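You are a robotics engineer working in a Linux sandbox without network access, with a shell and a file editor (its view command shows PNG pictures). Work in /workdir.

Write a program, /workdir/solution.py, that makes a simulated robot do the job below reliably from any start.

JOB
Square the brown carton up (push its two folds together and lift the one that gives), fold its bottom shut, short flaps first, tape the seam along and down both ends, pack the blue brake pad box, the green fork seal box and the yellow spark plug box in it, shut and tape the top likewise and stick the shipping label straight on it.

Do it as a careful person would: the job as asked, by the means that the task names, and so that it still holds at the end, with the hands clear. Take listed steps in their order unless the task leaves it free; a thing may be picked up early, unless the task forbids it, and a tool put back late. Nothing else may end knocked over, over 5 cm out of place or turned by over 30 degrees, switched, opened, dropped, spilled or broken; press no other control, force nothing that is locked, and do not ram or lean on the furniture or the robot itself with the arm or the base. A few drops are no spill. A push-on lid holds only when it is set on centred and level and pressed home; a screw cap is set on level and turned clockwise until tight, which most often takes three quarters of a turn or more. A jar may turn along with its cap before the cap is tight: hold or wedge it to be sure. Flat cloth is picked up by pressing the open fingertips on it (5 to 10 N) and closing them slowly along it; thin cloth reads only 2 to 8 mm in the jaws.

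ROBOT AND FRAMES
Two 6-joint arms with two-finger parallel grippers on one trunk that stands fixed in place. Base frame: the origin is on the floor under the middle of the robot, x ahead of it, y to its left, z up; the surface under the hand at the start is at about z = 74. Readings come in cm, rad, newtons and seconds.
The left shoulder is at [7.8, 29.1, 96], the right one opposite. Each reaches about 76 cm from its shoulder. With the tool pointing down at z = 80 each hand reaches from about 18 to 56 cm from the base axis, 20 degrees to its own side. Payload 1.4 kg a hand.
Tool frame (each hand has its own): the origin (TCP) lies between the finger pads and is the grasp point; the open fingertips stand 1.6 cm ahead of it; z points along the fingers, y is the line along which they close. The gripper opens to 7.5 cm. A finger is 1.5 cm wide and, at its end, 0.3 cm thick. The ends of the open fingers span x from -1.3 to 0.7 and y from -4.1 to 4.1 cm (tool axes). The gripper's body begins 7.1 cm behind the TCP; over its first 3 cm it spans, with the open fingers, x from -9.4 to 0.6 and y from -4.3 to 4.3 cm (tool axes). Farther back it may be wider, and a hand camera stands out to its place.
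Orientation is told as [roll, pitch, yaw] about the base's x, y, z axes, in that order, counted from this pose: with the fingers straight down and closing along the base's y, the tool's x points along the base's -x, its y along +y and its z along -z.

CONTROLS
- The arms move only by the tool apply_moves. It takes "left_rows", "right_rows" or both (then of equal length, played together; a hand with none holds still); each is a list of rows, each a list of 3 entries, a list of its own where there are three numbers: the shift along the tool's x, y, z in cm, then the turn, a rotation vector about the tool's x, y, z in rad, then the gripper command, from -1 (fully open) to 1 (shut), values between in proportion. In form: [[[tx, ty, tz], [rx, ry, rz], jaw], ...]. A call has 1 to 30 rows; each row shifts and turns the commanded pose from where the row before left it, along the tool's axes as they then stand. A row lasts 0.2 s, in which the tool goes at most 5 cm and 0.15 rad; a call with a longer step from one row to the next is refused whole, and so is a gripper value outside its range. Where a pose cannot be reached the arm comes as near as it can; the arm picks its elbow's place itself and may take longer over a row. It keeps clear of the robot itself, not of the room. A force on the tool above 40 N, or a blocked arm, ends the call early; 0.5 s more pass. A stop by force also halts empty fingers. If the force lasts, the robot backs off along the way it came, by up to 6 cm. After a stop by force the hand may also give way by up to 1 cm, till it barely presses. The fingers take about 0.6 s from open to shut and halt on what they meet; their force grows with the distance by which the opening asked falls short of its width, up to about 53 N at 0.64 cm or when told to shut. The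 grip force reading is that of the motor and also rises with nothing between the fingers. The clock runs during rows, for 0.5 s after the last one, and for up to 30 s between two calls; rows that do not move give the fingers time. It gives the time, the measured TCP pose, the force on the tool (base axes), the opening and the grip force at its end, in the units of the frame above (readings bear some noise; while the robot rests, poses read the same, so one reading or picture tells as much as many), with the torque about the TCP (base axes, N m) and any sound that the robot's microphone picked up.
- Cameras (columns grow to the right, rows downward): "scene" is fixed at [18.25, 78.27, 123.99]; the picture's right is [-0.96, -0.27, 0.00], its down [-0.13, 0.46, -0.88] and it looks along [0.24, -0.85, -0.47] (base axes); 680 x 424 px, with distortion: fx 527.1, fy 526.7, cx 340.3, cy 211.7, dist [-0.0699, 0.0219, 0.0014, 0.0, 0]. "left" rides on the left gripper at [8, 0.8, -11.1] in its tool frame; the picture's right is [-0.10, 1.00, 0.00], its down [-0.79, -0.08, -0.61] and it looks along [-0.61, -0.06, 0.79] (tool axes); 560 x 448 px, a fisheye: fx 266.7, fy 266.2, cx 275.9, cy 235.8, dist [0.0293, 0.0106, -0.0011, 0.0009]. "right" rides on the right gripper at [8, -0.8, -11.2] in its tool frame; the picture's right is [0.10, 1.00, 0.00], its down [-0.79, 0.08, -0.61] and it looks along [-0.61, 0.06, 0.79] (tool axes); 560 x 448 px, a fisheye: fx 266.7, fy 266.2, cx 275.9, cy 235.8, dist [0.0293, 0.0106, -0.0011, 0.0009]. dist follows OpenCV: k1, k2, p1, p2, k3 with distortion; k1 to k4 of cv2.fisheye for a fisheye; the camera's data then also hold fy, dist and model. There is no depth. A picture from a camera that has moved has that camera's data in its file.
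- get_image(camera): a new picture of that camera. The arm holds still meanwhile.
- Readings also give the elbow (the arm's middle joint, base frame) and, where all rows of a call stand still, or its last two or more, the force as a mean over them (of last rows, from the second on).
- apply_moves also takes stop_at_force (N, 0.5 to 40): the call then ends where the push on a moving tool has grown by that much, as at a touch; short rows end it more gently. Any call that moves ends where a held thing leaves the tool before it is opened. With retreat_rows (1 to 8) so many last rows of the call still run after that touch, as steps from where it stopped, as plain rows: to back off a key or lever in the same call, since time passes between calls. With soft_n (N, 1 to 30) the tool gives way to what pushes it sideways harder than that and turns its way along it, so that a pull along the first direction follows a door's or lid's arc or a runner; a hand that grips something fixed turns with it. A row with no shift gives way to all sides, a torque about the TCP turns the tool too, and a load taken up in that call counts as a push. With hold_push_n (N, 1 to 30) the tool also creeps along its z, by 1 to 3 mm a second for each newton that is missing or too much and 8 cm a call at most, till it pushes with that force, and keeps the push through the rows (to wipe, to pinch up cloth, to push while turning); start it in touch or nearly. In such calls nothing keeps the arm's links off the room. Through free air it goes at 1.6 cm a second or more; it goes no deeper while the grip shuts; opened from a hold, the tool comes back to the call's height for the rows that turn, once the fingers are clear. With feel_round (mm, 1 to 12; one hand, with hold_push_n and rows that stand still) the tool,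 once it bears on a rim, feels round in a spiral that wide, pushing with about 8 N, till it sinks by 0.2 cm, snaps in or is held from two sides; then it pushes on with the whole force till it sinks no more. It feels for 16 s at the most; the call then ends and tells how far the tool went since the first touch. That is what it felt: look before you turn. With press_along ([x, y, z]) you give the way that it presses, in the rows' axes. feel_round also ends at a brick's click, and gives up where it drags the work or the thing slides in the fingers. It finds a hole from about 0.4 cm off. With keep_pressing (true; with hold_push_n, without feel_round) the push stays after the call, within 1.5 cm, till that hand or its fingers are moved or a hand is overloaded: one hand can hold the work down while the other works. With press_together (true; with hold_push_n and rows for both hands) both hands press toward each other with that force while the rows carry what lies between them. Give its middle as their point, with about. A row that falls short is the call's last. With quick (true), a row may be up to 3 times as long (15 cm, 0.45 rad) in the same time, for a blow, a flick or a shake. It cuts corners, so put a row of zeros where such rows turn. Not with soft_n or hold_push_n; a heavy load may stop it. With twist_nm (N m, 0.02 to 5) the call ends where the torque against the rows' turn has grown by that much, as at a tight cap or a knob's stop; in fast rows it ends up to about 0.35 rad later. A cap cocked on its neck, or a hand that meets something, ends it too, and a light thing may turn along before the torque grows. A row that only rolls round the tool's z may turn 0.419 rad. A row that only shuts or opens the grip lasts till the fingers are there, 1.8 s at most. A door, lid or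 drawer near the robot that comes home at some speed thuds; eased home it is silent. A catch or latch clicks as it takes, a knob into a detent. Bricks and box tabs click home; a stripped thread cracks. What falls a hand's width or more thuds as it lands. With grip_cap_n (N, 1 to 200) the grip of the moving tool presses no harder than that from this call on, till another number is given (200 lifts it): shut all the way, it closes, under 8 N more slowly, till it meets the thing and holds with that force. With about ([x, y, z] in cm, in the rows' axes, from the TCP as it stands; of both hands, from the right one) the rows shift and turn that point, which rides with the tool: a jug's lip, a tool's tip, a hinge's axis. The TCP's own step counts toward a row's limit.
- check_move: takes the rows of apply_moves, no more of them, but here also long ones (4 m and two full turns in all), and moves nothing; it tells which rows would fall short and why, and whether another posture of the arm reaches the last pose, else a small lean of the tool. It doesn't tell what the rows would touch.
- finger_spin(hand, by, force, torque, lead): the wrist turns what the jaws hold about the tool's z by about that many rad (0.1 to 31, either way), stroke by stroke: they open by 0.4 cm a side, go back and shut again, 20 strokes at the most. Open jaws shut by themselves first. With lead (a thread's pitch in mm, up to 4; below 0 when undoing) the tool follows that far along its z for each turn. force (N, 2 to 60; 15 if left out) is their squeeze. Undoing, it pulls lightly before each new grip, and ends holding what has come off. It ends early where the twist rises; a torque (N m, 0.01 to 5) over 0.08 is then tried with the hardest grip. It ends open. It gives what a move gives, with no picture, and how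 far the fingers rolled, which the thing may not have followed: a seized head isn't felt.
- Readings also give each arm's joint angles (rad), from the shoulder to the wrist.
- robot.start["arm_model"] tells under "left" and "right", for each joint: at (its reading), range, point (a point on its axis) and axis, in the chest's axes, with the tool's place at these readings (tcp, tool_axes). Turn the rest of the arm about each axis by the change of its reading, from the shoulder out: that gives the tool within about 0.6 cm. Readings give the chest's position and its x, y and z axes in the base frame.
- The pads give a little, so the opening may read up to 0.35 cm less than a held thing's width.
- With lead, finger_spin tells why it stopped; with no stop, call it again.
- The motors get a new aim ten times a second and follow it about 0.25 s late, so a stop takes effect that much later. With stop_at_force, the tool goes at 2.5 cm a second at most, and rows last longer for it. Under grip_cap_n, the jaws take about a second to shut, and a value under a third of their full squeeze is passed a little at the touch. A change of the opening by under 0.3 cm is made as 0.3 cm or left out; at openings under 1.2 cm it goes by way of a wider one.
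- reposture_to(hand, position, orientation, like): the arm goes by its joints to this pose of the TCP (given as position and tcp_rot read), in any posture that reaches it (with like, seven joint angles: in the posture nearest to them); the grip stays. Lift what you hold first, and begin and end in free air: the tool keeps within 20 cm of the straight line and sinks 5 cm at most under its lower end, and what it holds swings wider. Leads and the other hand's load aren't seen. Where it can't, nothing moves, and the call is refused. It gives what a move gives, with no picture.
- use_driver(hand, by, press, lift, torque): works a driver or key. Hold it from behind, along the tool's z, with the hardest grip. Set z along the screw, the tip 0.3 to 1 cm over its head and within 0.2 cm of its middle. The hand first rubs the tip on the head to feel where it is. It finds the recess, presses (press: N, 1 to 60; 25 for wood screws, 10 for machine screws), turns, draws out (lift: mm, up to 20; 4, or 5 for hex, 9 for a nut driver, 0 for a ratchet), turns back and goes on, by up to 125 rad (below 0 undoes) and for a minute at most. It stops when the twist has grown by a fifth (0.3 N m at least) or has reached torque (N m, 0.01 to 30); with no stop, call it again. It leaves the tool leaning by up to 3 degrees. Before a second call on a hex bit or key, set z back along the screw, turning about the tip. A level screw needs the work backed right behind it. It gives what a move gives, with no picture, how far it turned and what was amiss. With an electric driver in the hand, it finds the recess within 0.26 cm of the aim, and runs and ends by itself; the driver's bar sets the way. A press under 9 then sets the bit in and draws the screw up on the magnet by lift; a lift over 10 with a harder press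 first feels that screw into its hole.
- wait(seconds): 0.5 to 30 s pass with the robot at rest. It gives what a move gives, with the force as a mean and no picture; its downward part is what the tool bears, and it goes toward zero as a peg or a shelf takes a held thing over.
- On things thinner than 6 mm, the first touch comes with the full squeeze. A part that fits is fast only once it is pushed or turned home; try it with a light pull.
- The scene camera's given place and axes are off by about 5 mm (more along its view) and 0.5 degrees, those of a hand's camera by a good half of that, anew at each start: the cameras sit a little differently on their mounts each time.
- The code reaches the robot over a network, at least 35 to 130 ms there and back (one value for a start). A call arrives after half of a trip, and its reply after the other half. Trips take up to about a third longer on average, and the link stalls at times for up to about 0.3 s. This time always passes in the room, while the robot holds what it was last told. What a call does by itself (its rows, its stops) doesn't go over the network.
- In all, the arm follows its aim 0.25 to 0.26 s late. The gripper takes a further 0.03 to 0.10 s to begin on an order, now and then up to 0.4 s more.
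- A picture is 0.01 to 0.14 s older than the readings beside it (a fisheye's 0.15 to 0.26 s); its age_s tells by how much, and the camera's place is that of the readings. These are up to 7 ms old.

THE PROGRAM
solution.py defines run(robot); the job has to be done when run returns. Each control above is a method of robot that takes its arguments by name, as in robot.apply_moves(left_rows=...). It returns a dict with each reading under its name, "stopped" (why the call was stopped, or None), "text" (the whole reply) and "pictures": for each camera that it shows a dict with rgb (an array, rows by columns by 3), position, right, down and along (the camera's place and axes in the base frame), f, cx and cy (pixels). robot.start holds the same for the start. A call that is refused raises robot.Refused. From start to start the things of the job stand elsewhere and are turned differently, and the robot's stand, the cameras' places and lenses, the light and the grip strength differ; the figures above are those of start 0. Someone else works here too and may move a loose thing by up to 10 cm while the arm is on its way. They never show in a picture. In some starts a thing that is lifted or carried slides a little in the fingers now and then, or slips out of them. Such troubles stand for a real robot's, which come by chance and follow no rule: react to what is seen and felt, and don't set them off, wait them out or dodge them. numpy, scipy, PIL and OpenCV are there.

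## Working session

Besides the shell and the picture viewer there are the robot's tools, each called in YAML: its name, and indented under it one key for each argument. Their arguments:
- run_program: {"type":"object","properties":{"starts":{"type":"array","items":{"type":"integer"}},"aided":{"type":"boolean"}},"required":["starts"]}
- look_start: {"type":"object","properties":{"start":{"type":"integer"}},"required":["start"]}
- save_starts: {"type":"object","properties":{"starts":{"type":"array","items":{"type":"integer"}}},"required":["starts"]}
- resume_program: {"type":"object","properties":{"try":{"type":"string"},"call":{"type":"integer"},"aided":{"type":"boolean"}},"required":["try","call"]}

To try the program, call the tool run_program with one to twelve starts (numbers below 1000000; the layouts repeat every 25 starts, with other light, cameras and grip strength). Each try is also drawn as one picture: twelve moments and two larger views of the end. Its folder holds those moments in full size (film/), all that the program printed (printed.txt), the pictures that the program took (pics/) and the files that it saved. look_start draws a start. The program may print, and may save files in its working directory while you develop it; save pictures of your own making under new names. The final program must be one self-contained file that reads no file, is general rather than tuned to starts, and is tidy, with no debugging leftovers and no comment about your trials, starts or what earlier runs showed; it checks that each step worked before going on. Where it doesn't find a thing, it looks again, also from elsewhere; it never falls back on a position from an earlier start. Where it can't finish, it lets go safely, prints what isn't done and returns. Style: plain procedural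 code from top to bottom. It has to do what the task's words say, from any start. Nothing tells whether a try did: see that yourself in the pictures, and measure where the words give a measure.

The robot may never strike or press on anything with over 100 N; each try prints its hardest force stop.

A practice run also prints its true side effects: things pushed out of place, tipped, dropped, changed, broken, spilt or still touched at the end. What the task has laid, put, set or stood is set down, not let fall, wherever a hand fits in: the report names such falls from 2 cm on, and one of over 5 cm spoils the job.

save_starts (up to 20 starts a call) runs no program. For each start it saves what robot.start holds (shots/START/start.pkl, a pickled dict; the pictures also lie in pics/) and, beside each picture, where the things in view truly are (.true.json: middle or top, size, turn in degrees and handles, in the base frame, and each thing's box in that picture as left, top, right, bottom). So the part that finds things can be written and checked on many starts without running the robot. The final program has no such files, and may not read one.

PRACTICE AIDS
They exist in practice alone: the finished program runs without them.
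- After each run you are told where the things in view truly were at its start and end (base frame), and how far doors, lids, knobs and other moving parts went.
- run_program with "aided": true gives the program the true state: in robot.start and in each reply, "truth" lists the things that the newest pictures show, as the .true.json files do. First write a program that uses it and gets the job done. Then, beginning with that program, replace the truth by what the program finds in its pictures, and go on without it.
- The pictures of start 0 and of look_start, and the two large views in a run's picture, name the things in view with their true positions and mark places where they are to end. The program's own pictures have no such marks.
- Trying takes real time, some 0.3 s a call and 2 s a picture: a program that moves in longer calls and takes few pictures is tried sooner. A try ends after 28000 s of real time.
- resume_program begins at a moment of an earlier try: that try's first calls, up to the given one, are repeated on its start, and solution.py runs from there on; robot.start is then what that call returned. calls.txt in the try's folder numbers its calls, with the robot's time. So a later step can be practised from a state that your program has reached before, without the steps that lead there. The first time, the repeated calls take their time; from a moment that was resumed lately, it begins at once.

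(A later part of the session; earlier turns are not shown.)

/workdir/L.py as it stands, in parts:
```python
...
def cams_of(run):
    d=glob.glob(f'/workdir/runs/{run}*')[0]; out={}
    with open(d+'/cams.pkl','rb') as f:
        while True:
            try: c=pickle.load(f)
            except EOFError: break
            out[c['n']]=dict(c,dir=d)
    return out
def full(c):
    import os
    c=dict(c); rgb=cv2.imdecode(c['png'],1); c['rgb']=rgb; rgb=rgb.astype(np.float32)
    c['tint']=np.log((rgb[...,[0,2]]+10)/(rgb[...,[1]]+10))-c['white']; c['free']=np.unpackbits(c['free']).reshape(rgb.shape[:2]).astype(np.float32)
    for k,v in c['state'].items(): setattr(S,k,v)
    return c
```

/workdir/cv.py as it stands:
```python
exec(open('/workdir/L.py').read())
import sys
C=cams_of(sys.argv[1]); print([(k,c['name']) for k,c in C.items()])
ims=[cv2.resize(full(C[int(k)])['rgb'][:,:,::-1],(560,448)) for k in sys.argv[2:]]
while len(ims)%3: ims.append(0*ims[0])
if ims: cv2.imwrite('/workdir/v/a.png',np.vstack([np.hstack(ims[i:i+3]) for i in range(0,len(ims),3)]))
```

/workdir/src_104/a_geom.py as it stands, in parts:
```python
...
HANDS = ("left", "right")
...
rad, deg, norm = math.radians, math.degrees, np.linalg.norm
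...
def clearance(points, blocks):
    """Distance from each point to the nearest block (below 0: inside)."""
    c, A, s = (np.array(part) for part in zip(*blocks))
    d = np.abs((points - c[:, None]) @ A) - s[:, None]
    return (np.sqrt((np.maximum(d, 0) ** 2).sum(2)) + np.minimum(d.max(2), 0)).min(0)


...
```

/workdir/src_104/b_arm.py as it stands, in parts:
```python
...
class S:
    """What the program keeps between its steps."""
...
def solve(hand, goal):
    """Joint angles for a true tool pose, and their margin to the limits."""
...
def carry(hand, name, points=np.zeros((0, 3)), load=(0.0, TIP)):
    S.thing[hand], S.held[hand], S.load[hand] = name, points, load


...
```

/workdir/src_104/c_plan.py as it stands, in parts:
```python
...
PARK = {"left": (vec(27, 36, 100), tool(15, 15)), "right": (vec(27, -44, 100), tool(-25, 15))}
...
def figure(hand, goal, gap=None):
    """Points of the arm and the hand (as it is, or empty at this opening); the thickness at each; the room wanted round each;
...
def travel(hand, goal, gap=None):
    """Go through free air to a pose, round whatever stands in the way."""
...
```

```bash
cd /workdir && cat > t308.py <<'EOF'
exec(open('/workdir/L.py').read())
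C=cams_of('105_start308')
c=full(C[540]); goal=c['hand']['right']
for h in HANDS:
    carry(h,None); S.gap[h]=7.5; S.aim[h]=PARK[h]
S.last={h+'_finger_gap':7.5 for h in HANDS}
paths=[]
def play(p,**k): paths.append(p['right'])
travel('right',goal,7.2)
print(list(S.room))
for g in paths[0]:
    pts,thick,wanted,m=figure('right',g,7.2)
    d=clearance(pts,S.room['carton'])-thick; i=d.argmin()
    print(g[0].round(1), d.min().round(1), ((pts[i]-g[0])@g[1]).round(1), solve('right',g)[0].round(2))
EOF
python3 t308.py
```

```text
['carton', 'table', 'leaflet', 'tray', 'feeder', 'gun', 'blue', 'green', 'yellow']
[ 29.2 -43.1 100.1] 15.1 [-1.   3.9  1.6] [-0.48 -0.07  1.8   1.18  1.56 -0.05]
[ 31.4 -41.9 100.1] 13.1 [-1.   3.9  1.6] [-0.41 -0.02  1.75  1.17  1.56 -0.04]
[ 33.5 -40.5 100. ] 11.0 [-1.   3.9  1.6] [-0.34  0.03  1.71  1.16  1.57 -0.03]
[ 35.5 -38.9  99.9] 9.1 [-1.   3.9  1.6] [-0.27  0.08  1.66  1.15  1.57 -0.01]
[ 37.4 -37.   99.7] 7.4 [-1.   3.9  1.6] [-0.2   0.13  1.62  1.14  1.57 -0.  ]
[ 39.3 -34.9  99.4] 6.2 [0.6 3.9 1.6] [-0.13  0.18  1.57  1.14  1.57  0.01]
[ 40.9 -32.5  99.1] 5.5 [0.6 3.6 1.6] [-0.06  0.23  1.52  1.13  1.57  0.03]
[ 42.4 -30.   98.7] 5.2 [ 0.6 -3.6  1.6] [0.01 0.28 1.48 1.12 1.58 0.04]
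[ 43.6 -27.2  98.2] 4.7 [ 0.6 -3.9  1.6] [0.08 0.33 1.43 1.11 1.58 0.05]
[ 44.7 -24.3  97.7] 5.5 [ 0.6 -3.9  1.6] [0.15 0.38 1.38 1.1  1.58 0.07]
[ 45.5 -21.2  97.1] 5.8 [-1.   3.9  1.6] [0.22 0.43 1.34 1.1  1.58 0.08]
[ 46.  -18.   96.4] 4.0 [-1.   3.9  1.6] [0.29 0.48 1.29 1.09 1.59 0.09]
[ 46.2 -14.7  95.7] 2.6 [0.6 3.9 1.6] [0.36 0.53 1.25 1.08 1.59 0.11]
[ 46.2 -11.4  95. ] 1.9 [-1.  -3.6  1.6] [0.43 0.58 1.2  1.07 1.59 0.12]
[45.8 -7.9 94.1] 0.5 [ 0.6 -3.9  1.6] [0.5  0.63 1.15 1.06 1.59 0.13]
[45.1 -4.5 93.2] 1.7 [ 0.6 -3.9  1.6] [0.57 0.68 1.11 1.05 1.59 0.15]
[44.1 -1.1 92.3] 4.4 [ 0.7 -4.6 -1.6] [0.64 0.73 1.06 1.05 1.6  0.16]
[42.8  2.3 91.3] 7.1 [ 0.7 -5.4 -4.1] [0.71 0.78 1.01 1.04 1.6  0.17]
[41.2  5.6 90.2] 9.9 [ 0.7 -6.2 -6.6] [0.78 0.83 0.97 1.03 1.6  0.18]
[40.9  5.  89.3] 9.2 [ 0.7 -6.2 -6.6] [0.77 0.84 0.98 1.04 1.6  0.24]
[40.6  4.4 88.3] 8.5 [ 0.7 -6.2 -6.6] [0.76 0.85 1.   1.05 1.6  0.3 ]
[40.3  3.8 87.4] 8.1 [ 0.7 -6.2 -6.6] [0.75 0.86 1.01 1.06 1.6  0.36]
[40.   3.3 86.5] 7.5 [-1.3 -6.2 -6.6] [0.74 0.87 1.03 1.07 1.6  0.41]
[39.6  2.7 85.7] 6.9 [-3.3 -6.2 -6.6] [0.73 0.88 1.04 1.08 1.6  0.47]
[39.3  2.1 84.8] 6.3 [-4.7 -6.2 -6.6] [0.73 0.89 1.06 1.08 1.6  0.53]
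[38.9  1.5 84. ] 5.6 [-4.7 -6.2 -6.6] [0.72 0.9  1.08 1.09 1.6  0.58]
[38.9  1.5 84. ] 5.6 [-4.7 -6.2 -6.6] [0.72 0.9  1.08 1.09 1.6  0.58]
```

```bash
cd /workdir && cat > tl.py <<'EOF'
# tl.py RUN name : when a thing moved, by the pictures' truth
exec(open('/workdir/L.py').read())
import sys
C=cams_of(sys.argv[1]); last=None; lk=0
for k,c in C.items():
    for n,t in c['truth'].items():
        if n.startswith(sys.argv[2]):
            now=np.r_[t['centre'],t.get('yaw',0)/5]
            if last is None or norm(now-last)>0.4: print(lk,'->',k,t['centre'],t.get('yaw'),t.get('tilt')); last=now
            lk=k
EOF
python3 tl.py 105_start311 green; python3 cv.py 105_start311 | grep -o "(5[34][0-9], '[a-z]*')" | tr '\n' ' '; for s in 312; do echo "#### $s"; grep -A62 "checkpoint stand" runs/105_start$s/log.txt | cut -c1-215; done
```

```text
0 -> 2 [35.9, -2.1, 75.7] 4.0 0
149 -> 156 [33.1, -1.1, 75.7] 3.0 0
(538, 'scene') (539, 'left') (540, 'right') (544, 'left') #### 312
checkpoint stand call 185
== push_short_flaps 152
carton [-0.06 -0.02 -0.11 90.2   1.62  0.5   0.22] [0.91 0.67 0.94] [0.97 0.97 1.  ] err [-0.66 -0.12  0.  ] spread 0.04 sq 89.4
decide pinch a flap [48.99 -6.92] 1.0
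decide pinch a flap [29.85  3.15] 1.0
carton [-0.19 -0.06  0.14 89.7 ] [0.88 0.83 0.88] [0.97 0.98 0.99] err [-0.85 -0.18  0.  ] spread 0.08 sq 89.4
pinch  #213 [37.0, -17.9, 86.7] -88.0 90 bt=1 lw=89 L[ 36.  -12.7  97.2] e[ 0.  -0.1  0.4] F[-1  1  0] g0.3 d0.5/1 R[ 48.5 -28.9  96. ] e[ 0.2 -0.   0. ] F[3 2 1] g0.3 d0.5/1
over   #214 [40.4, -27.5, 87.5] -55.0 91 bt=1 lw=89 L[ 36.4 -23.   97.9] e[-0.1 -0.2  0.4] F[-1  2  0] g0.3 d1.3/1 R[ 55.8 -30.   96.8] e[ 0.1 -0.2  0.1] F[3 0 1] g0.3 d0.4/1
set    #217 [40.5, -27.6, 87.5] -55.0 90 bt=1 lw=90 L[ 36.6 -23.1  97.9] e[ 0.  -0.3  0.4] F[0 0 2] g0.3 d2.7/4 R[ 55.9 -29.9  96.8] e[ 0.1 -0.1  0. ] F[-2  0 -1] g0.3 d0.6/2
down   #218 [40.4, -27.3, 86.8] -55.0 90 bt=1 lw=90 L[ 36.5 -23.   97.2] e[-0.  -0.2  0.4] F[-1 -1  2] g0.3 d1.7/2 R[ 55.9 -29.8  96. ] e[ 0.2 -0.  -0. ] F[3 0 2] g0.3 d0.1/1
free   #220 [40.3, -27.4, 86.6] -55.0 90 fb=1 bt=1 lw=90 L[ 36.8 -22.9 101. ] e[ 0.2 -0.1  0.2] F[-3  6 -2] g3.0 d1.3/2 R[ 55.9 -29.8 100.2] e[ 0.1 -0.1  0.2] F[-6  1 -2] g3.0 d0.8/2
carton [-0.11 -0.23  0.65 90.44  0.46  0.74  2.92] [0.78 0.68 0.95] [0.95 0.98 0.99] err [-0.69 -0.23  0.  ] spread 0.05 sq 89.6
plan fold a short flap 1.0 -15:[9, -5, 62] 30:[9, -5, 62] 50:[9, -5, 62] 70:[9, -5, 62] 100:[9, -5, 62] 125:[8, -5, 60]
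plan fold a short flap 0.9 -15:[18, 16] 40:[17, 8] 65:[16, 8] 90:[13, 9] 123:[11, 10] 152:[11, 11]
carton [ 0.08 -0.9   4.38 91.96] [0.6  0.96 0.78] [0.98 0.99 0.98] err [-0.93 -0.23  0.  ] spread 0.14 sq 88.9
TROUBLE the carton has moved
== push_short_flaps 152
carton [-0.85 -0.38  0.82 95.73 50.   -0.4   3.99] [0.85 0.62 0.91] [0.98 0.98 1.  ] err [-0.56 -0.05  0.  ] spread 0.03 sq 84.8
plan fold a short flap 1.0 -15:[-26, 7, 18] 30:[-26, 7, 18] 50:[-26, 7, 18] 70:[-26, 7, 18] 100:[-26, 7, 18] 125:[-26, 7, 21]
plan fold a short flap 0.87 -15:[15, 4] 40:[15, 4] 65:[13, 5] 90:[13, 5] 123:[13, 5] 152:[6, 5]
carton [-0.24 -0.03  1.51 96.39] [0.83 0.21 0.75] [0.99 0.98 0.99] err [-0.8  -0.13  0.  ] spread 0.16 sq 84.8
a0     #257 [39.4, -28.8, 86.7] -49.0 90 fb=1 lb=14 rb=9 bt=1 ft=1 lw=84 L[ 38.8 -22.8  98.1] e[ 1.  -0.7  2.1] F[-2  4  6] g0.0 d6.4/10 R[ 50.1 -35.   96.9] e[-0.2  0.2 -0.1] F[ 6 -3  2] g1.4 d2.3/4
a12    #258 [37.9, -26.5, 86.7] -51.0 90 fb=1 lb=3 rb=6 bt=1 ft=1 lw=82 L[ 39.  -22.9  96.1] e[ 0.8 -0.3  0.7] F[-3  3  4] g0.0 d4.7/8 R[ 48.8 -33.6  96.7] e[-0.8  0.8 -0.1] F[ 5 -2  3] g1.7 d1.4/3
a30    #259 [37.3, -25.6, 86.6] -51.0 90 lb=9 rb=7 bt=1 ft=1 lw=78 L[ 39.2 -23.3  95.4] e[ 0.7 -0.3  1.1] F[-4  4  5] g0.0 d5.1/7 R[ 48.6 -33.7  95.9] e[-0.5  0.1 -0.2] F[-1 -2  2] g3.4 d2.0/5
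a52    #260 [36.3, -23.3, 86.6] -53.0 90 lb=4 rb=6 bt=1 ft=1 lw=76 L[ 38.3 -22.2  90.4] e[-0.4  1.1 -2.7] F[-4  6  1] g0.0 d1.4/2 R[ 48.2 -33.   93.9] e[-0.7  0.2 -0.5] F[-3 -1  0] g5.3 d1.0/2
a75    #261 [36.2, -23.2, 86.6] -53.0 90 bb=-1 lb=8 rb=14 ft=1 lw=76 L[ 38.4 -22.2  89.8] e[-0.3  1.1 -1.9] F[-3  5  2] g0.0 d2.3/3 R[ 49.2 -33.2  92.5] e[-0.1  0.2  0.3] F[ 1 -1  7] g7.2 d2.4/3
a90    #262 [36.2, -23.2, 86.6] -53.0 90 bb=-1 lb=9 rb=13 ft=1 lw=76 L[ 38.3 -22.   89.4] e[-0.3  1.2 -1.4] F[-4  6  2] g0.0 d2.8/4 R[ 49.9 -33.7  91. ] e[ 0.6 -0.3  0.1] F[ 1 -2  5] g7.2 d2.3/4
a125   #263 [36.2, -23.2, 86.6] -53.0 90 bb=-1 lb=10 rb=13 ft=1 lw=76 L[ 37.9 -21.4  88.5] e[-0.3  1.1 -0.4] F[-2  6  4] g0.0 d3.7/5 R[ 49.9 -33.8  90.8] e[ 0.6 -0.3 -0. ] F[ 0 -2  3] g7.2 d2.2/4
k106   #264 [36.2, -23.2, 86.6] -53.0 90 bb=-2 lb=10 rb=17 ft=1 lw=76 L[ 37.9 -21.3  88.4] e[-0.3  1.2 -0.5] F[-2  6  4] g0.0 d3.5/5 R[ 50.1 -33.8  89.5] e[ 0.9 -0.5  0. ] F[ 4 -3  5] g6.9 d1.5/3
k123   #265 [36.3, -23.2, 86.6] -53.0 90 bb=-2 lb=10 rb=17 ft=1 lw=76 L[ 37.9 -21.3  88.3] e[-0.3  1.2 -0.5] F[-2  5  4] g0.0 d3.5/4 R[ 50.2 -33.9  87.9] e[ 0.9 -0.4 -0.1] F[ 0 -2  4] g6.3 d2.2/4
k135   #266 [36.3, -23.2, 86.6] -52.0 90 bb=-2 lb=10 rb=7 ft=1 lw=76 L[ 37.9 -21.3  88.3] e[-0.3  1.2 -0.5] F[-2  5  4] g0.0 d3.5/4 R[ 49.7 -34.3  87.6] e[ 0.2 -0.6 -0.3] F[-4  0  1] g3.8 d1.1/3
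k152   #267 [36.3, -23.2, 86.6] -52.0 90 bb=-2 lb=10 rb=5 ft=1 lw=76 L[ 37.8 -21.3  88.3] e[-0.3  1.2 -0.5] F[-3  5  4] g0.0 d3.5/4 R[ 49.8 -34.3  87.3] e[-0.1  0.  -0.7] F[-6  1 -1] g2.1 d0.5/2
free   #272 [35.3, -22.8, 86.6] -50.0 90 bb=-1 lb=1 rb=5 ft=1 lw=80 L[ 37.7 -21.9  96.1] e[ 0.1 -0.1 -0.2] F[ 3 -3  0] g0.0 d1.6/2 R[ 49.5 -33.7  95. ] e[ 0.2 -0.2  0. ] F[-6  1 -2] g7.2 d0.5/2
carton [-3.84  5.72 -1.81 98.35 72.5   5.35] [0.84 0.82 0.78] [1.   0.97 0.99] err [-0.72  0.07  0.  ] spread 0.09 sq 80.4
TROUBLE a short flap has sprung back
== push_short_flaps 152
carton [ 0.07 -0.1  -0.01 98.72 72.5  -1.68  5.24] [0.89 0.66 0.76] [0.97 0.97 1.  ] err [-0.65 -0.08  0.  ] spread 0.03 sq 80.4
decide pinch a flap [48.99 -7.02] 1.0
decide pinch a flap [26.06  3.06] 1.0
carton [-0.1  -0.08 -0.37 98.88] [0.79 0.55 0.82] [0.97 0.98 0.98] err [-0.75 -0.16  0.  ] spread 0.05 sq 80.4
pinch  #306 [35.1, -22.7, 86.7] -49.0 90 bb=-1 fb=-1 lb=1 rb=5 bt=1 ft=1 lw=81 L[ 30.6 -18.7  96.9] e[-0.1  0.1  0.1] F[0 0 1] g0.3 d1.6/2 R[ 51.4 -24.9  95.9] e[ 0.1  0.2 -0. ] F[4 1 1] g0.3 d0.8/2
over   #307 [40.5, -27.5, 87.6] -55.0 90 bb=-1 fb=-1 lb=1 rb=5 bt=1 ft=1 lw=90 L[ 36.3 -23.1  97.7] e[-0.  -0.2  0.2] F[ 1 -2  2] g0.3 d1.1/1 R[ 55.5 -29.8  96.9] e[ 0.1 -0.2  0.3] F[2 0 0] g0.3 d0.6/1
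set    #310 [40.5, -27.2, 87.5] -55.0 90 bb=-1 fb=-2 lb=1 rb=6 bt=1 ft=1 lw=90 L[ 36.4 -22.8  97.7] e[0.1 0.1 0.2] F[ 0  0 -1] g0.3 d2.3/3 R[ 55.4 -29.5  96.7] e[0.1 0.1 0. ] F[-6  0 -2] g0.3 d0.6/2
down   #311 [40.7, -27.2, 86.7] -55.0 90 bb=-1 fb=-2 lb=1 rb=5 bt=1 ft=1 lw=91 L[ 36.5 -22.8  96.8] e[0.2 0.  0. ] F[ 2 -5  2] g0.3 d1.7/3 R[ 55.7 -29.4  95.9] e[ 0.3  0.2 -0. ] F[2 0 1] g0.3 d0.4/1
free   #313 [40.7, -27.2, 86.6] -55.0 90 bb=-1 fb=-2 lb=1 rb=5 bt=1 ft=1 lw=90 L[ 36.7 -22.7 100.9] e[0.4 0.2 0.1] F[-3  5 -3] g3.0 d0.9/1 R[ 55.2 -29.1  99.9] e[-0.   0.1 -0. ] F[-6  0 -2] g3.0 d0.7/1
carton [ 0.32  0.18 -0.14 88.97 72.5  -1.97  6.89] [0.83 0.58 0.87] [0.98 0.98 0.99] err [-0.63 -0.12  0.  ] spread 0.05 sq 90.5
plan fold a short flap 1.0 -15:[11, -5, 59] 30:[11, -5, 59] 50:[11, -5, 59] 70:[11, -5, 59] 100:[11, -5, 59] 125:[11, -5, 58]
plan fold a short flap 0.66 -15:[17, 16] 40:[17, 9] 65:[17, 9] 90:[14, 10] 123:[12, 10] 152:[12, 11]
carton [-0.03 -0.01 -0.33 88.66] [0.87 0.62 0.81] [0.99 0.98 0.99] err [-0.68 -0.16  0.  ] spread 0.05 sq 90.5
a0     #331 [40.8, -26.8, 86.9] -54.0 90 bb=-1 fb=-2 lb=15 rb=12 bt=1 ft=1 lw=89 L[ 41.8 -21.   96.5] e[ 0.4 -1.2  2.9] F[-3  2  8] g0.0 d8.4/14 R[ 50.1 -33.5  97. ] e[0.  0.4 0.1] F[ 5 -4  1] g1.5 d1.8/3
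a12    #332 [40.8, -26.7, 86.9] -53.0 90 bb=-1 fb=-2 lb=18 rb=16 bt=1 lw=89 L[ 41.9 -21.2  96.3] e[ 0.5 -1.4  3.2] F[-4  2  9] g0.0 d8.5/14 R[ 50.1 -33.3  96.9] e[ 0.5 -0.2  0.3] F[ 7 -4  4] g2.0 d2.4/5
TROUBLE a short flap does not give
== push_short_flaps 152
carton [-0.99  1.62 -0.78 91.1  72.5  -2.29  5.67] [0.88 0.67 0.87] [0.99 0.96 0.99] err [-0.7 -0.1  0. ] spread 0.07 sq 87.6
plan fold a short flap 1.0 -15:[-21, 5, 18] 30:[-21, 5, 18] 50:[-21, 5, 18] 70:[-21, 5, 18] 100:[-21, 5, 18] 125:[-21, 5, 18]
plan fold a short flap 0.97 -15:[13, 13] 40:[15, 9] 65:[14, 9] 90:[13, 9] 123:[13, 9] 152:[12, 10]
carton [-0.15  0.13  1.27 92.6 ] [0.86 0.03 0.82] [0.95 0.98 1.  ] err [-0.5  -0.04 -0.2 ] spread 0.14 sq 87.5
a0     #354 [38.9, -25.2, 86.9] -54.0 90 bb=-1 fb=-1 lb=21 rb=11 bt=-1 ft=4 lw=87 L[ 40.7 -19.7  96.5] e[ 1.2 -1.   2.6] F[-2  3  9] g0.0 d8.4/14 R[ 49.2 -31.6  97.2] e[0.  0.6 0.3] F[ 5 -3  2] g1.4 d1.6/2
a12    #355 [37.8, -23.2, 87.2] -56.0 90 bb=-1 fb=-1 lb=15 rb=6 bt=-1 ft=1 lw=86 L[ 40.2 -19.3  94.8] e[ 0.6 -0.4  1.4] F[-2  3  7] g0.0 d6.7/11 R[ 48.1 -30.6  96.6] e[-0.5  0.8 -0.1] F[ 5 -1  2] g2.0 d1.1/1
a30    #356 [37.8, -23.2, 87.1] -56.0 90 bb=-1 fb=-1 lb=17 rb=12 bt=-1 ft=1 lw=86 L[ 40.3 -19.5  94.5] e[ 0.7 -0.6  1.9] F[-2  2  7] g0.0 d7.0/12 R[ 48.3 -30.8  96.3] e[ 0.2 -0.   0.5] F[ 2 -2  2] g3.5 d2.1/5
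a52    #357 [37.0, -21.6, 86.6] -56.0 90 bb=-1 fb=-2 lb=17 rb=13 bt=-1 ft=1 lw=77 L[ 40.3 -19.8  94.2] e[ 0.7 -0.9  2.6] F[-3  2  7] g0.0 d7.5/12 R[ 48.6 -31.   94.5] e[ 0.6 -0.7  0.3] F[-2 -3  2] g5.4 d2.3/5
TROUBLE a short flap does not give
FAILED folded a short flap does not give
```

```bash
cd /workdir && cat src/c_see.py; grep -A200 "checkpoint folded" runs/105_start314/log.txt | grep -B7 -A3 -E "TROUBLE" | cut -c1-235 | head -70
```

```text
# ---------------------------------------------------------------- seeing

TABLE = 74.0
CARD = vec(0.19, -0.29)     # the carton's colour: logs of red and of blue over green, beside the bench's
RED, ORANGE = -2, -38       # hues: the directions of such colours


def project(cam, points):
    c = (np.atleast_2d(points) - cam["position"]) @ cam["axes"]
    k = cam["dist"]
    if cam["fisheye"]:
        r = np.hypot(c[:, 0], c[:, 1]) + 1e-9
        t = np.arctan2(r, c[:, 2])
        g = np.minimum(t * (1 + k[0] * t**2 + k[1] * t**4 + k[2] * t**6 + k[3] * t**8), 4) / r
        x, y = c[:, 0] * g, c[:, 1] * g
    else:
        a, b = (c[:, :2] / np.maximum(c[:, 2:], 1.0)).T
        r2 = np.minimum(a * a + b * b, 1.5)
        g = 1 + k[0] * r2 + k[1] * r2**2 + k[4] * r2**3
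        x, y = a * g + 2 * k[2] * a * b + k[3] * (r2 + 2 * a * a), b * g + k[2] * (r2 + 2 * b * b) + 2 * k[3] * a * b
    return np.column_stack([cam["f"] * x + cam["cx"], cam["fy"] * y + cam["cy"]])


def rays(cam, px):
    px = np.atleast_2d(np.asarray(px, float))
    x, y = (px[:, 0] - cam["cx"]) / cam["f"], (px[:, 1] - cam["cy"]) / cam["fy"]
    k = cam["dist"]
    if cam["fisheye"]:
        t = r = np.hypot(x, y) + 1e-9
        for _ in range(8):
            t = r / (1 + k[0] * t**2 + k[1] * t**4 + k[2] * t**6 + k[3] * t**8)
        c = np.column_stack([np.sin(t) * x / r, np.sin(t) * y / r, np.cos(t)])
    else:
        a, b = x, y
        for _ in range(8):
            r2 = a * a + b * b
            g = 1 + k[0] * r2 + k[1] * r2**2 + k[4] * r2**3
            a, b = (x - 2 * k[2] * a * b - k[3] * (r2 + 2 * a * a)) / g, (y - k[2] * (r2 + 2 * b * b) - 2 * k[3] * a * b) / g
        c = unit(np.column_stack([a, b, np.ones_like(a)]))
    return c @ cam["axes"].T


def sample(image, px):
    """The image's values at pixels (any shape by 2); 0 outside it."""
    flat = np.asarray(px, np.float32).reshape(-1, 2)
    rows = np.resize(flat, (len(flat) // 1000 + 1, 1000, 2))
    return cv2.remap(image, rows, None, cv2.INTER_LINEAR).reshape(-1, *image.shape[2:])[:len(flat)].reshape(px.shape[:-1] + image.shape[2:])


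def placed(cam, cal, goal=None):
    """The picture with its camera where a calibration puts it (or where it would be with the tool at goal)."""
    p, R = goal or (calibrated(cam["name"], cam["joints"], cal) if cam["name"] in HANDS else (np.zeros(3), np.eye(3)))
    return dict(cam, position=p + R @ (cam["mount"][0] + cal[12:15]), axes=R @ turn(cal[15:18]) @ cam["mount"][1])


def develop(name, picture):
    """A picture with its camera's true place, its colours beside the bench's, and where the robot does not hide the room."""
    axes = Rotation.from_matrix(np.column_stack([picture[k] for k in ("right", "down", "along")])).as_matrix()
    p, R = reading(name) if name in HANDS else (np.zeros(3), np.eye(3))
    cam = dict(picture, name=name, fisheye=picture.get("model") == "fisheye", mount=(R.T @ (picture["position"] - p), R.T @ axes),
               joints=joints(name) if name in HANDS else None)
    cam = placed(cam, S.cal[name])
    rgb = picture["rgb"].astype(np.float32)
    free = np.ones(rgb.shape[:2], np.uint8)
    for hand in HANDS:
        own = hand == name
        parts = hand_parts(pose(hand), opening(hand))
        load = [pose(hand)[0] + S.held[hand][::len(S.held[hand]) // 60 + 1] @ pose(hand)[1].T] if S.thing[hand] and not own else []
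        for part in parts[:4] if own else parts + arm_parts(hand) + load:
            dense = (part[:, None] + (part[None] - part[:, None]) * np.linspace(0, 0.5, 4)[:, None, None, None]).reshape(-1, 3)
            dense = dense[unit(dense - cam["position"]) @ cam["axes"][:, 2] > 0.1]
            if len(dense):
                cv2.fillConvexPoly(free, cv2.convexHull(project(cam, dense).clip(-3000, 3000).astype(np.int32)), 0)
    if cam["fisheye"]:
        v, u = np.indices(free.shape)
        free[np.hypot(u - cam["cx"], v - cam["cy"]) > 1.13 * cam["f"]] = 0
    cam["free"] = cv2.erode(free, np.ones((5, 5), np.uint8), borderValue=0).astype(np.float32)
    tint = np.log((rgb[..., [0, 2]] + 10) / (rgb[..., [1]] + 10))
    grey = (rgb[..., 1] > 110) & (rgb.max(2) < 252) & (norm(tint - (0.03, -0.07), axis=2) < 0.17) & (free > 0)
    if grey.sum() > 2000:
        S.white[name] = np.median(tint[grey], axis=0)
    cam["tint"] = tint - S.white.get(name, np.zeros(2, np.float32))
    return cam


def learn_eye(cam):
    """Note how far inside the part of the picture that the hand leaves free each pixel lies."""
    inside = np.pad(cam["free"], 1).astype(np.uint8)
    room = cv2.distanceTransform(inside, cv2.DIST_L2, 3) - cv2.distanceTransform(1 - inside, cv2.DIST_L2, 3)
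    S.eye[cam["name"]] = {k: v for k, v in cam.items() if k not in ("rgb", "tint", "free")} | {"room": room[1:-1, 1:-1]}


def look(name):
    return develop(name, S.robot.get_image(camera=name)["pictures"][name])


def vantage(hand, points, back, high, turned=0.0):
    """A free pose from which the hand's camera sees the points: about this far back from them toward the shoulder,
    or turned from that way, and this high over them."""
    eye, middle = S.eye[hand], np.mean(points, axis=0)
    blocks, beside = surroundings(), mate(hand)
    yaw = heading(middle - (6, 30 * side_of(hand), 0)) + turned
    pose_at = lambda x: at(middle + rot(EZ, yaw) @ x[3:], tool(*x[:3]), eye["mount"][0])

    def judge(x):
        cam = placed(eye, S.cal[hand], pose_at(x))
        yield 4 * np.mean(np.clip(sample(eye["room"], project(cam, points)) / 15, 0, 1)) - 3
        yield 4 * ease(hand, pose_at(x), blocks, OPEN, beside) - 4.6

    return pose_at(choose(judge, (yaw, deg(math.atan2(back, high)) - 15, 0, -back, 0, high), (25, 15, 35, 4, 4, 3), 300, 0.3)[0])


def watch(hand, points, *how):
    """Go to a vantage and take a picture."""
    travel(hand, vantage(hand, points, *how), OPEN)
    stay(hand, n=1)
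    return look(hand)


def likeness(cam, colour):
    """1 where the picture has this colour, falling to 0 at the bench's grey and as far off in any other way."""
    d = cam["tint"] - np.float32(colour)
    way = unit(colour).astype(np.float32)
    return np.clip(1 - np.hypot(d @ way, 1.5 * (d @ (way[::-1] * np.float32((1, -1))))) / norm(colour), 0, 0.8).astype(np.float32) / 0.8


def hued(cam, hue, width=22):
    """1 where the picture has a strong colour of this hue."""
    a, b = cam["tint"][..., 0], cam["tint"][..., 1]
    off = np.abs(wrap(np.degrees(np.arctan2(b, a)) - hue))
    return (np.clip((width - off) / 10 + 0.5, 0, 1) * np.clip((np.hypot(a, b) - 0.15) / 0.25, 0, 1)).astype(np.float32)


def edge_samples(blocks, step):
    """Points on the blocks' edges: block number, place in half sizes, and the axis that the edge runs along."""
    out = []
    for k, (_, _, s) in enumerate(blocks):
        for i in np.flatnonzero(s > 0.6):
            for t in np.linspace(-1, 1, int(2 * s[i] / step) + 3)[1:-1]:
                out += [(k, *np.roll((t, a, b), i), i) for a in (-1, 1) for b in (-1, 1)]
    out = np.array(out)
    return out[:, 0].astype(int), out[:, 1:4], out[:, 4].astype(int)


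def edge_points(blocks, samples):
    k, u, i = samples
    c, A, s = (np.array(part) for part in zip(*blocks))
    return c[k] + np.einsum("nij,nj->ni", A[k], u * s[k]), A[k, :, i]


def outline(cam, blocks, points, tangents, hiding=()):
    """Which edge points lie on the blocks' visible outline, with their pixels and outward normals."""
    px = project(cam, points)
    n = unit((project(cam, points + 0.05 * tangents) - px)[:, ::-1] * (1, -1) + 1e-9)
    toward = points - cam["position"]
    i = np.flatnonzero((sample(cam["free"], px) > 0.9) & (unit(toward) @ cam["axes"][:, 2] > 0.2)
                       & (depth(cam["position"], unit(toward), hiding) > norm(toward, axis=1)))
    hit = [np.isfinite(depth(cam["position"], rays(cam, px[i] + k * n[i]), blocks)) for k in (-2.5, -0.08, 0.08, 2.5)]
    way = 1 * (hit[0] & hit[1] & ~hit[2] & ~hit[3]) - 1 * (~hit[0] & ~hit[1] & hit[2] & hit[3])
    i, way = i[way != 0], way[way != 0]
    return i, px[i], n[i] * way[:, None]


def find_steps(cam, field, px, n, reach):
    """How far along the normals the field falls most, and by how much."""
    s = np.arange(-reach - 3, reach + 3.01, 0.5)
    spots = px[:, None] + s[None, :, None] * n[:, None]
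    along = (n[:, ::-1] * (1, -1))[:, None]
    profile = sum(sample(field, spots + k * along) for k in (-1, 0, 1)) / 3
    fall = cv2.filter2D(profile, -1, np.float32([[1, 2, 3, 3, 2, 0, -2, -3, -3, -2, -1]]) / 11) * (sample(cam["free"], spots) > 0.9)
    fall, s = fall[:, 5:-5], s[5:-5]
    k = (fall * (1 - 0.3 * (s / reach) ** 2))[:, 1:-1].argmax(1) + 1
    a, b, c = (fall[np.arange(len(k)), k + d] for d in (-1, 0, 1))
    return s[k] + 0.5 * np.clip((c - a) / (2 * np.maximum(2 * b - a - c, 1e-6)), -1, 1), b


def fit(build, x, prior, spread, fields, reaches=(12, 12, 7, 4, 3, 3), step=1.2, hiding=()):
    """Fit build(x) = (blocks, pictures) to the outlines in the fields. Gives x, and each picture's share of outline met."""
    x, spread = np.array(x, float), np.asarray(spread, float)
    samples = edge_samples(build(x)[0], step)
    for reach in reaches:
        blocks, cams = build(x)
        points, tangents = edge_points(blocks, samples)
        found, shares = [], []
        for cam, field in zip(cams, fields):
            i, px, n = outline(cam, blocks, points, tangents, hiding)
            off, height = find_steps(cam, field, px, n, reach) if len(i) else (np.zeros(0), np.zeros(0))
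            good = height > 0.25
            found.append((i[good], px[good], n[good], off[good]))
            shares.append(np.sum(good & (np.abs(off) < 1.6)) / max(len(i), 12))
        slopes = []
        for d in np.diag(spread * 1e-3):
            blocks, cams = build(x + d)
            points = edge_points(blocks, samples)[0]
            slopes.append(np.concatenate([((project(cam, points[i]) - px) * n).sum(1) for cam, (i, px, n, _) in zip(cams, found)]) / 1e-3)
        J, off = np.array(slopes).T, np.concatenate([f[3] for f in found])
        dx, scale = np.zeros(len(x)), max(0.8, reach / 3)
        for _ in range(4):
            w = 1 / (1 + ((off - J @ dx) / scale) ** 2) ** 2 / scale**2
            dx = np.linalg.solve(J.T @ (w[:, None] * J) + np.eye(len(x)), J.T @ (w * off) + (prior - x) / spread)
        x = x + dx * spread
    return x, np.array(shares)


def plan_view(cams, fields, z, box=(15, 85, -85, 50), cell=0.5):
    """The fields seen from above on a level plane: the grid's x and y, their mean and where anything was seen."""
    X, Y = np.meshgrid(np.arange(*box[:2], cell), np.arange(*box[2:], cell), indexing="ij")
    points = np.column_stack([X.ravel(), Y.ravel(), np.full(X.size, z)])
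    total, seen = np.zeros(X.size), np.zeros(X.size)
    for cam, field in zip(cams, fields):
        px = project(cam, points)
        w = sample(cam["free"], px) * (unit(points - cam["position"]) @ cam["axes"][:, 2] > 0.2)
        total, seen = total + w * sample(field, px), seen + w
    return X, Y, (total / np.maximum(seen, 1e-3)).reshape(X.shape), seen.reshape(X.shape) > 0.5


def rectangle(a, b, size, rim):
    """1 inside a rectangle, -1 in a rim round it and 0 beyond."""
    out = np.maximum(np.abs(a) - size[0] / 2, np.abs(b) - size[1] / 2)
    return 1.0 * (out < 0) - 1.0 * ((out > 0) & (out < rim))


def best_match(views, pattern, radius, yaws):
    """x, y and heading at which plan views are most like a pattern, and the score (1: perfect).
    pattern(a, b) tells for each view where its field should be full (1) and empty (-1)."""
    X, Y = views[0][:2]
    cell, evidence = X[1, 0] - X[0, 0], [np.float32(np.where(seen, 2 * value - 1, 0)) for _, _, value, seen in views]
    r = int(radius / cell) + 1
    u, v = np.mgrid[-r:r + 1, -r:r + 1] * cell
    best = (-np.inf,)
    for yaw in yaws:
        kernels = pattern(u * cos(yaw) + v * sin(yaw), v * cos(yaw) - u * sin(yaw))
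        scores = [cv2.filter2D(e, -1, np.float32(k / np.abs(k).sum()), borderType=cv2.BORDER_CONSTANT) for e, k in zip(evidence, kernels)]
        score = (np.min(scores, axis=0) + np.mean(scores, axis=0)) / 2
        k = np.unravel_index(score.argmax(), score.shape)
        best = max(best, (score[k], X[k], Y[k], yaw))
    return vec(*best[1:]), best[0]


# ---------------------------------------------------------------- the carton

LONG, WIDE, BOARD, FLAP = 22.0, 15.0, 0.35, 7.5


def panels(place, square, bottom=(0, 0, 0, 0), top=(0, 0, 0, 0)):
    """Blocks of the front, left, back and right wall, each followed by its bottom and its top flap.
    The carton's x runs from its bottom to its top, its y along the front wall, its z toward the back wall."""
    lean = WIDE * vec(0, -cos(square), sin(square))
    a, b = (LONG * EY - lean) / 2, (-LONG * EY - lean) / 2
    ring, out = [b, a, a + lean, b + lean, b], []
    for i in range(4):
        along = unit(ring[i + 1] - ring[i])
        inward = vec(0, -along[2], along[1])
        middle = (ring[i] + ring[i + 1] - BOARD * inward) / 2
        half, hinge = (WIDE / 2, 4.7) if i % 2 else (LONG / 2, 5.1)
        out.append((middle, np.column_stack([EX, along, inward]), vec(hinge, half, BOARD / 2)))
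        for end, angle in ((-1, bottom[i]), (1, top[i])):
            u, n = end * EX * cos(angle) + inward * sin(angle), end * inward * cos(angle) - EX * sin(angle)
            out.append((middle + end * hinge * EX + u * FLAP / 2, np.column_stack([u, along, n]), vec(FLAP / 2, half - 0.3, BOARD / 2)))
    return [(place[0] + place[1] @ c, place[1] @ A, s) for c, A, s in out]


def resting(place, shape):
    """The pose lowered or raised onto the bench."""
    return shifted(place, EZ * (TABLE - min(c[2] - np.abs(A[2]) @ s for c, A, s in panels(place, *shape))))


def lying(x, y, yaw, square):
    """The carton's pose when it lies on its front wall, whose middle is at x, y."""
    R = rot(EZ, yaw)
    return vec(x, y, TABLE + BOARD) + R @ vec(0, -cos(square), sin(square)) * WIDE / 2, R
gun [ 58.45 -66.46  20.16] 0.81 0.8
gun again [-0.21 -0.12 -0.03] 0.8902439024390244
gun    #355 [41.2, -29.1, 86.6] -57.0 90 bb=43 fb=41 lb=94 rb=93 bt=1 ft=1 lw=87 R[ 39.1 -70.3  78.4] e[-0.1 -0.2  0. ] F[ 0  0 -6] g2.2 d4.4/6
decide press the flaps shut [53.93] 1.0
carton [-0.29  0.35 -0.31 92.16] [0.92 0.49 1.  ] [0.95 0.81 0.96] err [-0.04  0.55  0.  ] spread 0.05 sq 87.4
p2     #366 [41.4, -29.3, 86.6] -57.0 90 bb=68 fb=71 lb=94 rb=93 bt=1 lw=87 L[ 46.  -21.7  94.3] e[ 0.9 -1.3  0.9] F[-1  1  7] g6.0 d11.1/18
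   !! 367 ['15.6/26', '3.2/9'] stopped in row 4 (left hand): the arm was blocked (hand on something outside); the commanded pose is now the measured one
TROUBLE a move was stopped in row 4 (left hand): the arm was blocked (hand on something outside); the commanded pose is now the measured one
== tape 5.8
put    #377 [39.3, -25.7, 86.6] -57.0 90 bb=49 fb=51 lb=94 rb=93 bt=1 ft=1 lw=87 R[ 39.2 -69.5  75.3] e[-0.5  0.8 -0. ] F[ 0 -1  2] g2.2 d4.7/4
carton [-1.8   3.29 -0.43 93.05 48.72 45.77] [0.89 0.67 0.92] [0.94 0.94 1.  ] err [0.14 0.32 0.  ] spread 0.04 sq 87.4
--
carton [ 0.21 -0.34 -1.17 92.16] [0.95 0.92 0.  ] [0.98 0.98] err [0.02 0.14 0.  ] spread 0.13 sq 87.5
steady #435 [39.3, -25.4, 86.6] -58.0 90 bb=90 fb=90 lb=94 rb=93 bt=1 ft=1 lw=88 L[ 45.4 -11.4  92.7] e[-1.4  0.8 -0. ] F[ 0  3 12] g2.6 d7.1/11 R[ 42.9 -11.9 112.1] e[0.9 0.7 0.3] F[1 0 2] g2.2 d1.6/6
grip [ 0.08 -0.26] [0.95]
   !! 437 ['7.0/12', '2.7/10'] heard: rip, rip
roll (10.2, 1.8499999999999999, 45) [-0.29  1.48  0.07] [-1. -0. -6.] [-0.75  1.5  -0.06] [39.2, -25.4, 86.6] 7.0/12
roll (13.3, 1.8499999999999999, 45) [-0.17  1.19  0.3 ] [-2. -2. -7.] [-0.76  1.49 -0.05] [39.2, -25.4, 86.6] 7.0/13
   !! 439 ['7.0/13', '1.3/9'] right hand out of reach, approached as far as the arm can: row 4 (row 4: the arm would meet the other arm; short by 0.7 cm and 0.0 rad)
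TROUBLE an arm fell short of its way
== tape 5.8
   !! 445 ['1.8/5', '66.8/172'] heard: snap
put    #451 [39.6, -25.4, 86.6] -58.0 90 bb=90 fb=90 lb=94 rb=93 bt=1 ft=1 lw=88 R[ 39.7 -70.5  75.3] e[-0.  -0.3  0.1] F[-3  2  4] g2.2 d1.9/5
--
carton [ 0.22  0.04 -0.32 93.8  88.98 92.33] [0.96 0.82 0.68] [0.96 0.98 0.98] err [0.29 0.26 0.  ] spread 0.16 sq 87.5
checkpoint taped call 537
== tip_over 0
carton [-0.09  0.02  0.08 93.24] [0.86 0.49 0.77] [0.96 0.98 0.99] err [0.19 0.29 0.  ] spread 0.10 sq 87.5
decide clamp the carton [69.55 75.88 -1.44 35.01] 1.0
decide clamp the carton [74.06 71.05 -7.38 22.56] 0.89
   !! 545 ['1.9/3', '1.1/3'] left hand out of reach, approached as far as the arm can: row 13 (row 13: the arm would meet the robot's body; short by 0.7 cm and 0.035 rad)
TROUBLE an arm fell short of its way
== tip_over 0
carton [-0.08  0.09  0.17 92.39] [0.87 0.51 0.87] [0.96 0.97 0.97] err [0.11 0.37 0.  ] spread 0.02 sq 87.5
decide clamp the carton [69.51 76.31 -6.85 36.15] 1.0
--
green [ 48.58   7.63 165.  ] 2.6 [0.15, 0.3] 0.0
yellow [ 50.32  13.58 353.78] 2.6 [0.88, 0.88] 1.0
green [ 48.62   6.62 351.59] 5.6 [0.64, 0.43] 0.91
yellow [ 50.06  13.76 353.98] 2.6 [0.81, 0.81] 1.0
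ways right {'left': ((np.float64(22.0), 0), 1.0), 'right': ((np.float64(31.470809631292422), 0), 0.9960067111888794)}
green [ 48.58   6.57 352.42] 5.6 [0.77, 0.46] 0.91
again [-0.05 -0.05  0.83]
TROUBLE a finger has come down on the green box
== pack green
TROUBLE the left hand finds no free way
== pack green
TROUBLE the left hand finds no free way
REACH left [-0.31 -0.29  1.58  1.59  1.53 -0.03] -0.05796281780871504 [ 23.15  35.45 109.4 ]
== pack green
TROUBLE the left hand finds no free way
REACH left [-0.32 -0.28  1.57  1.59  1.53 -0.04] -0.05913356910582279 [ 23.18  35.49 109.5 ]
FAILED green the left hand finds no free way
```

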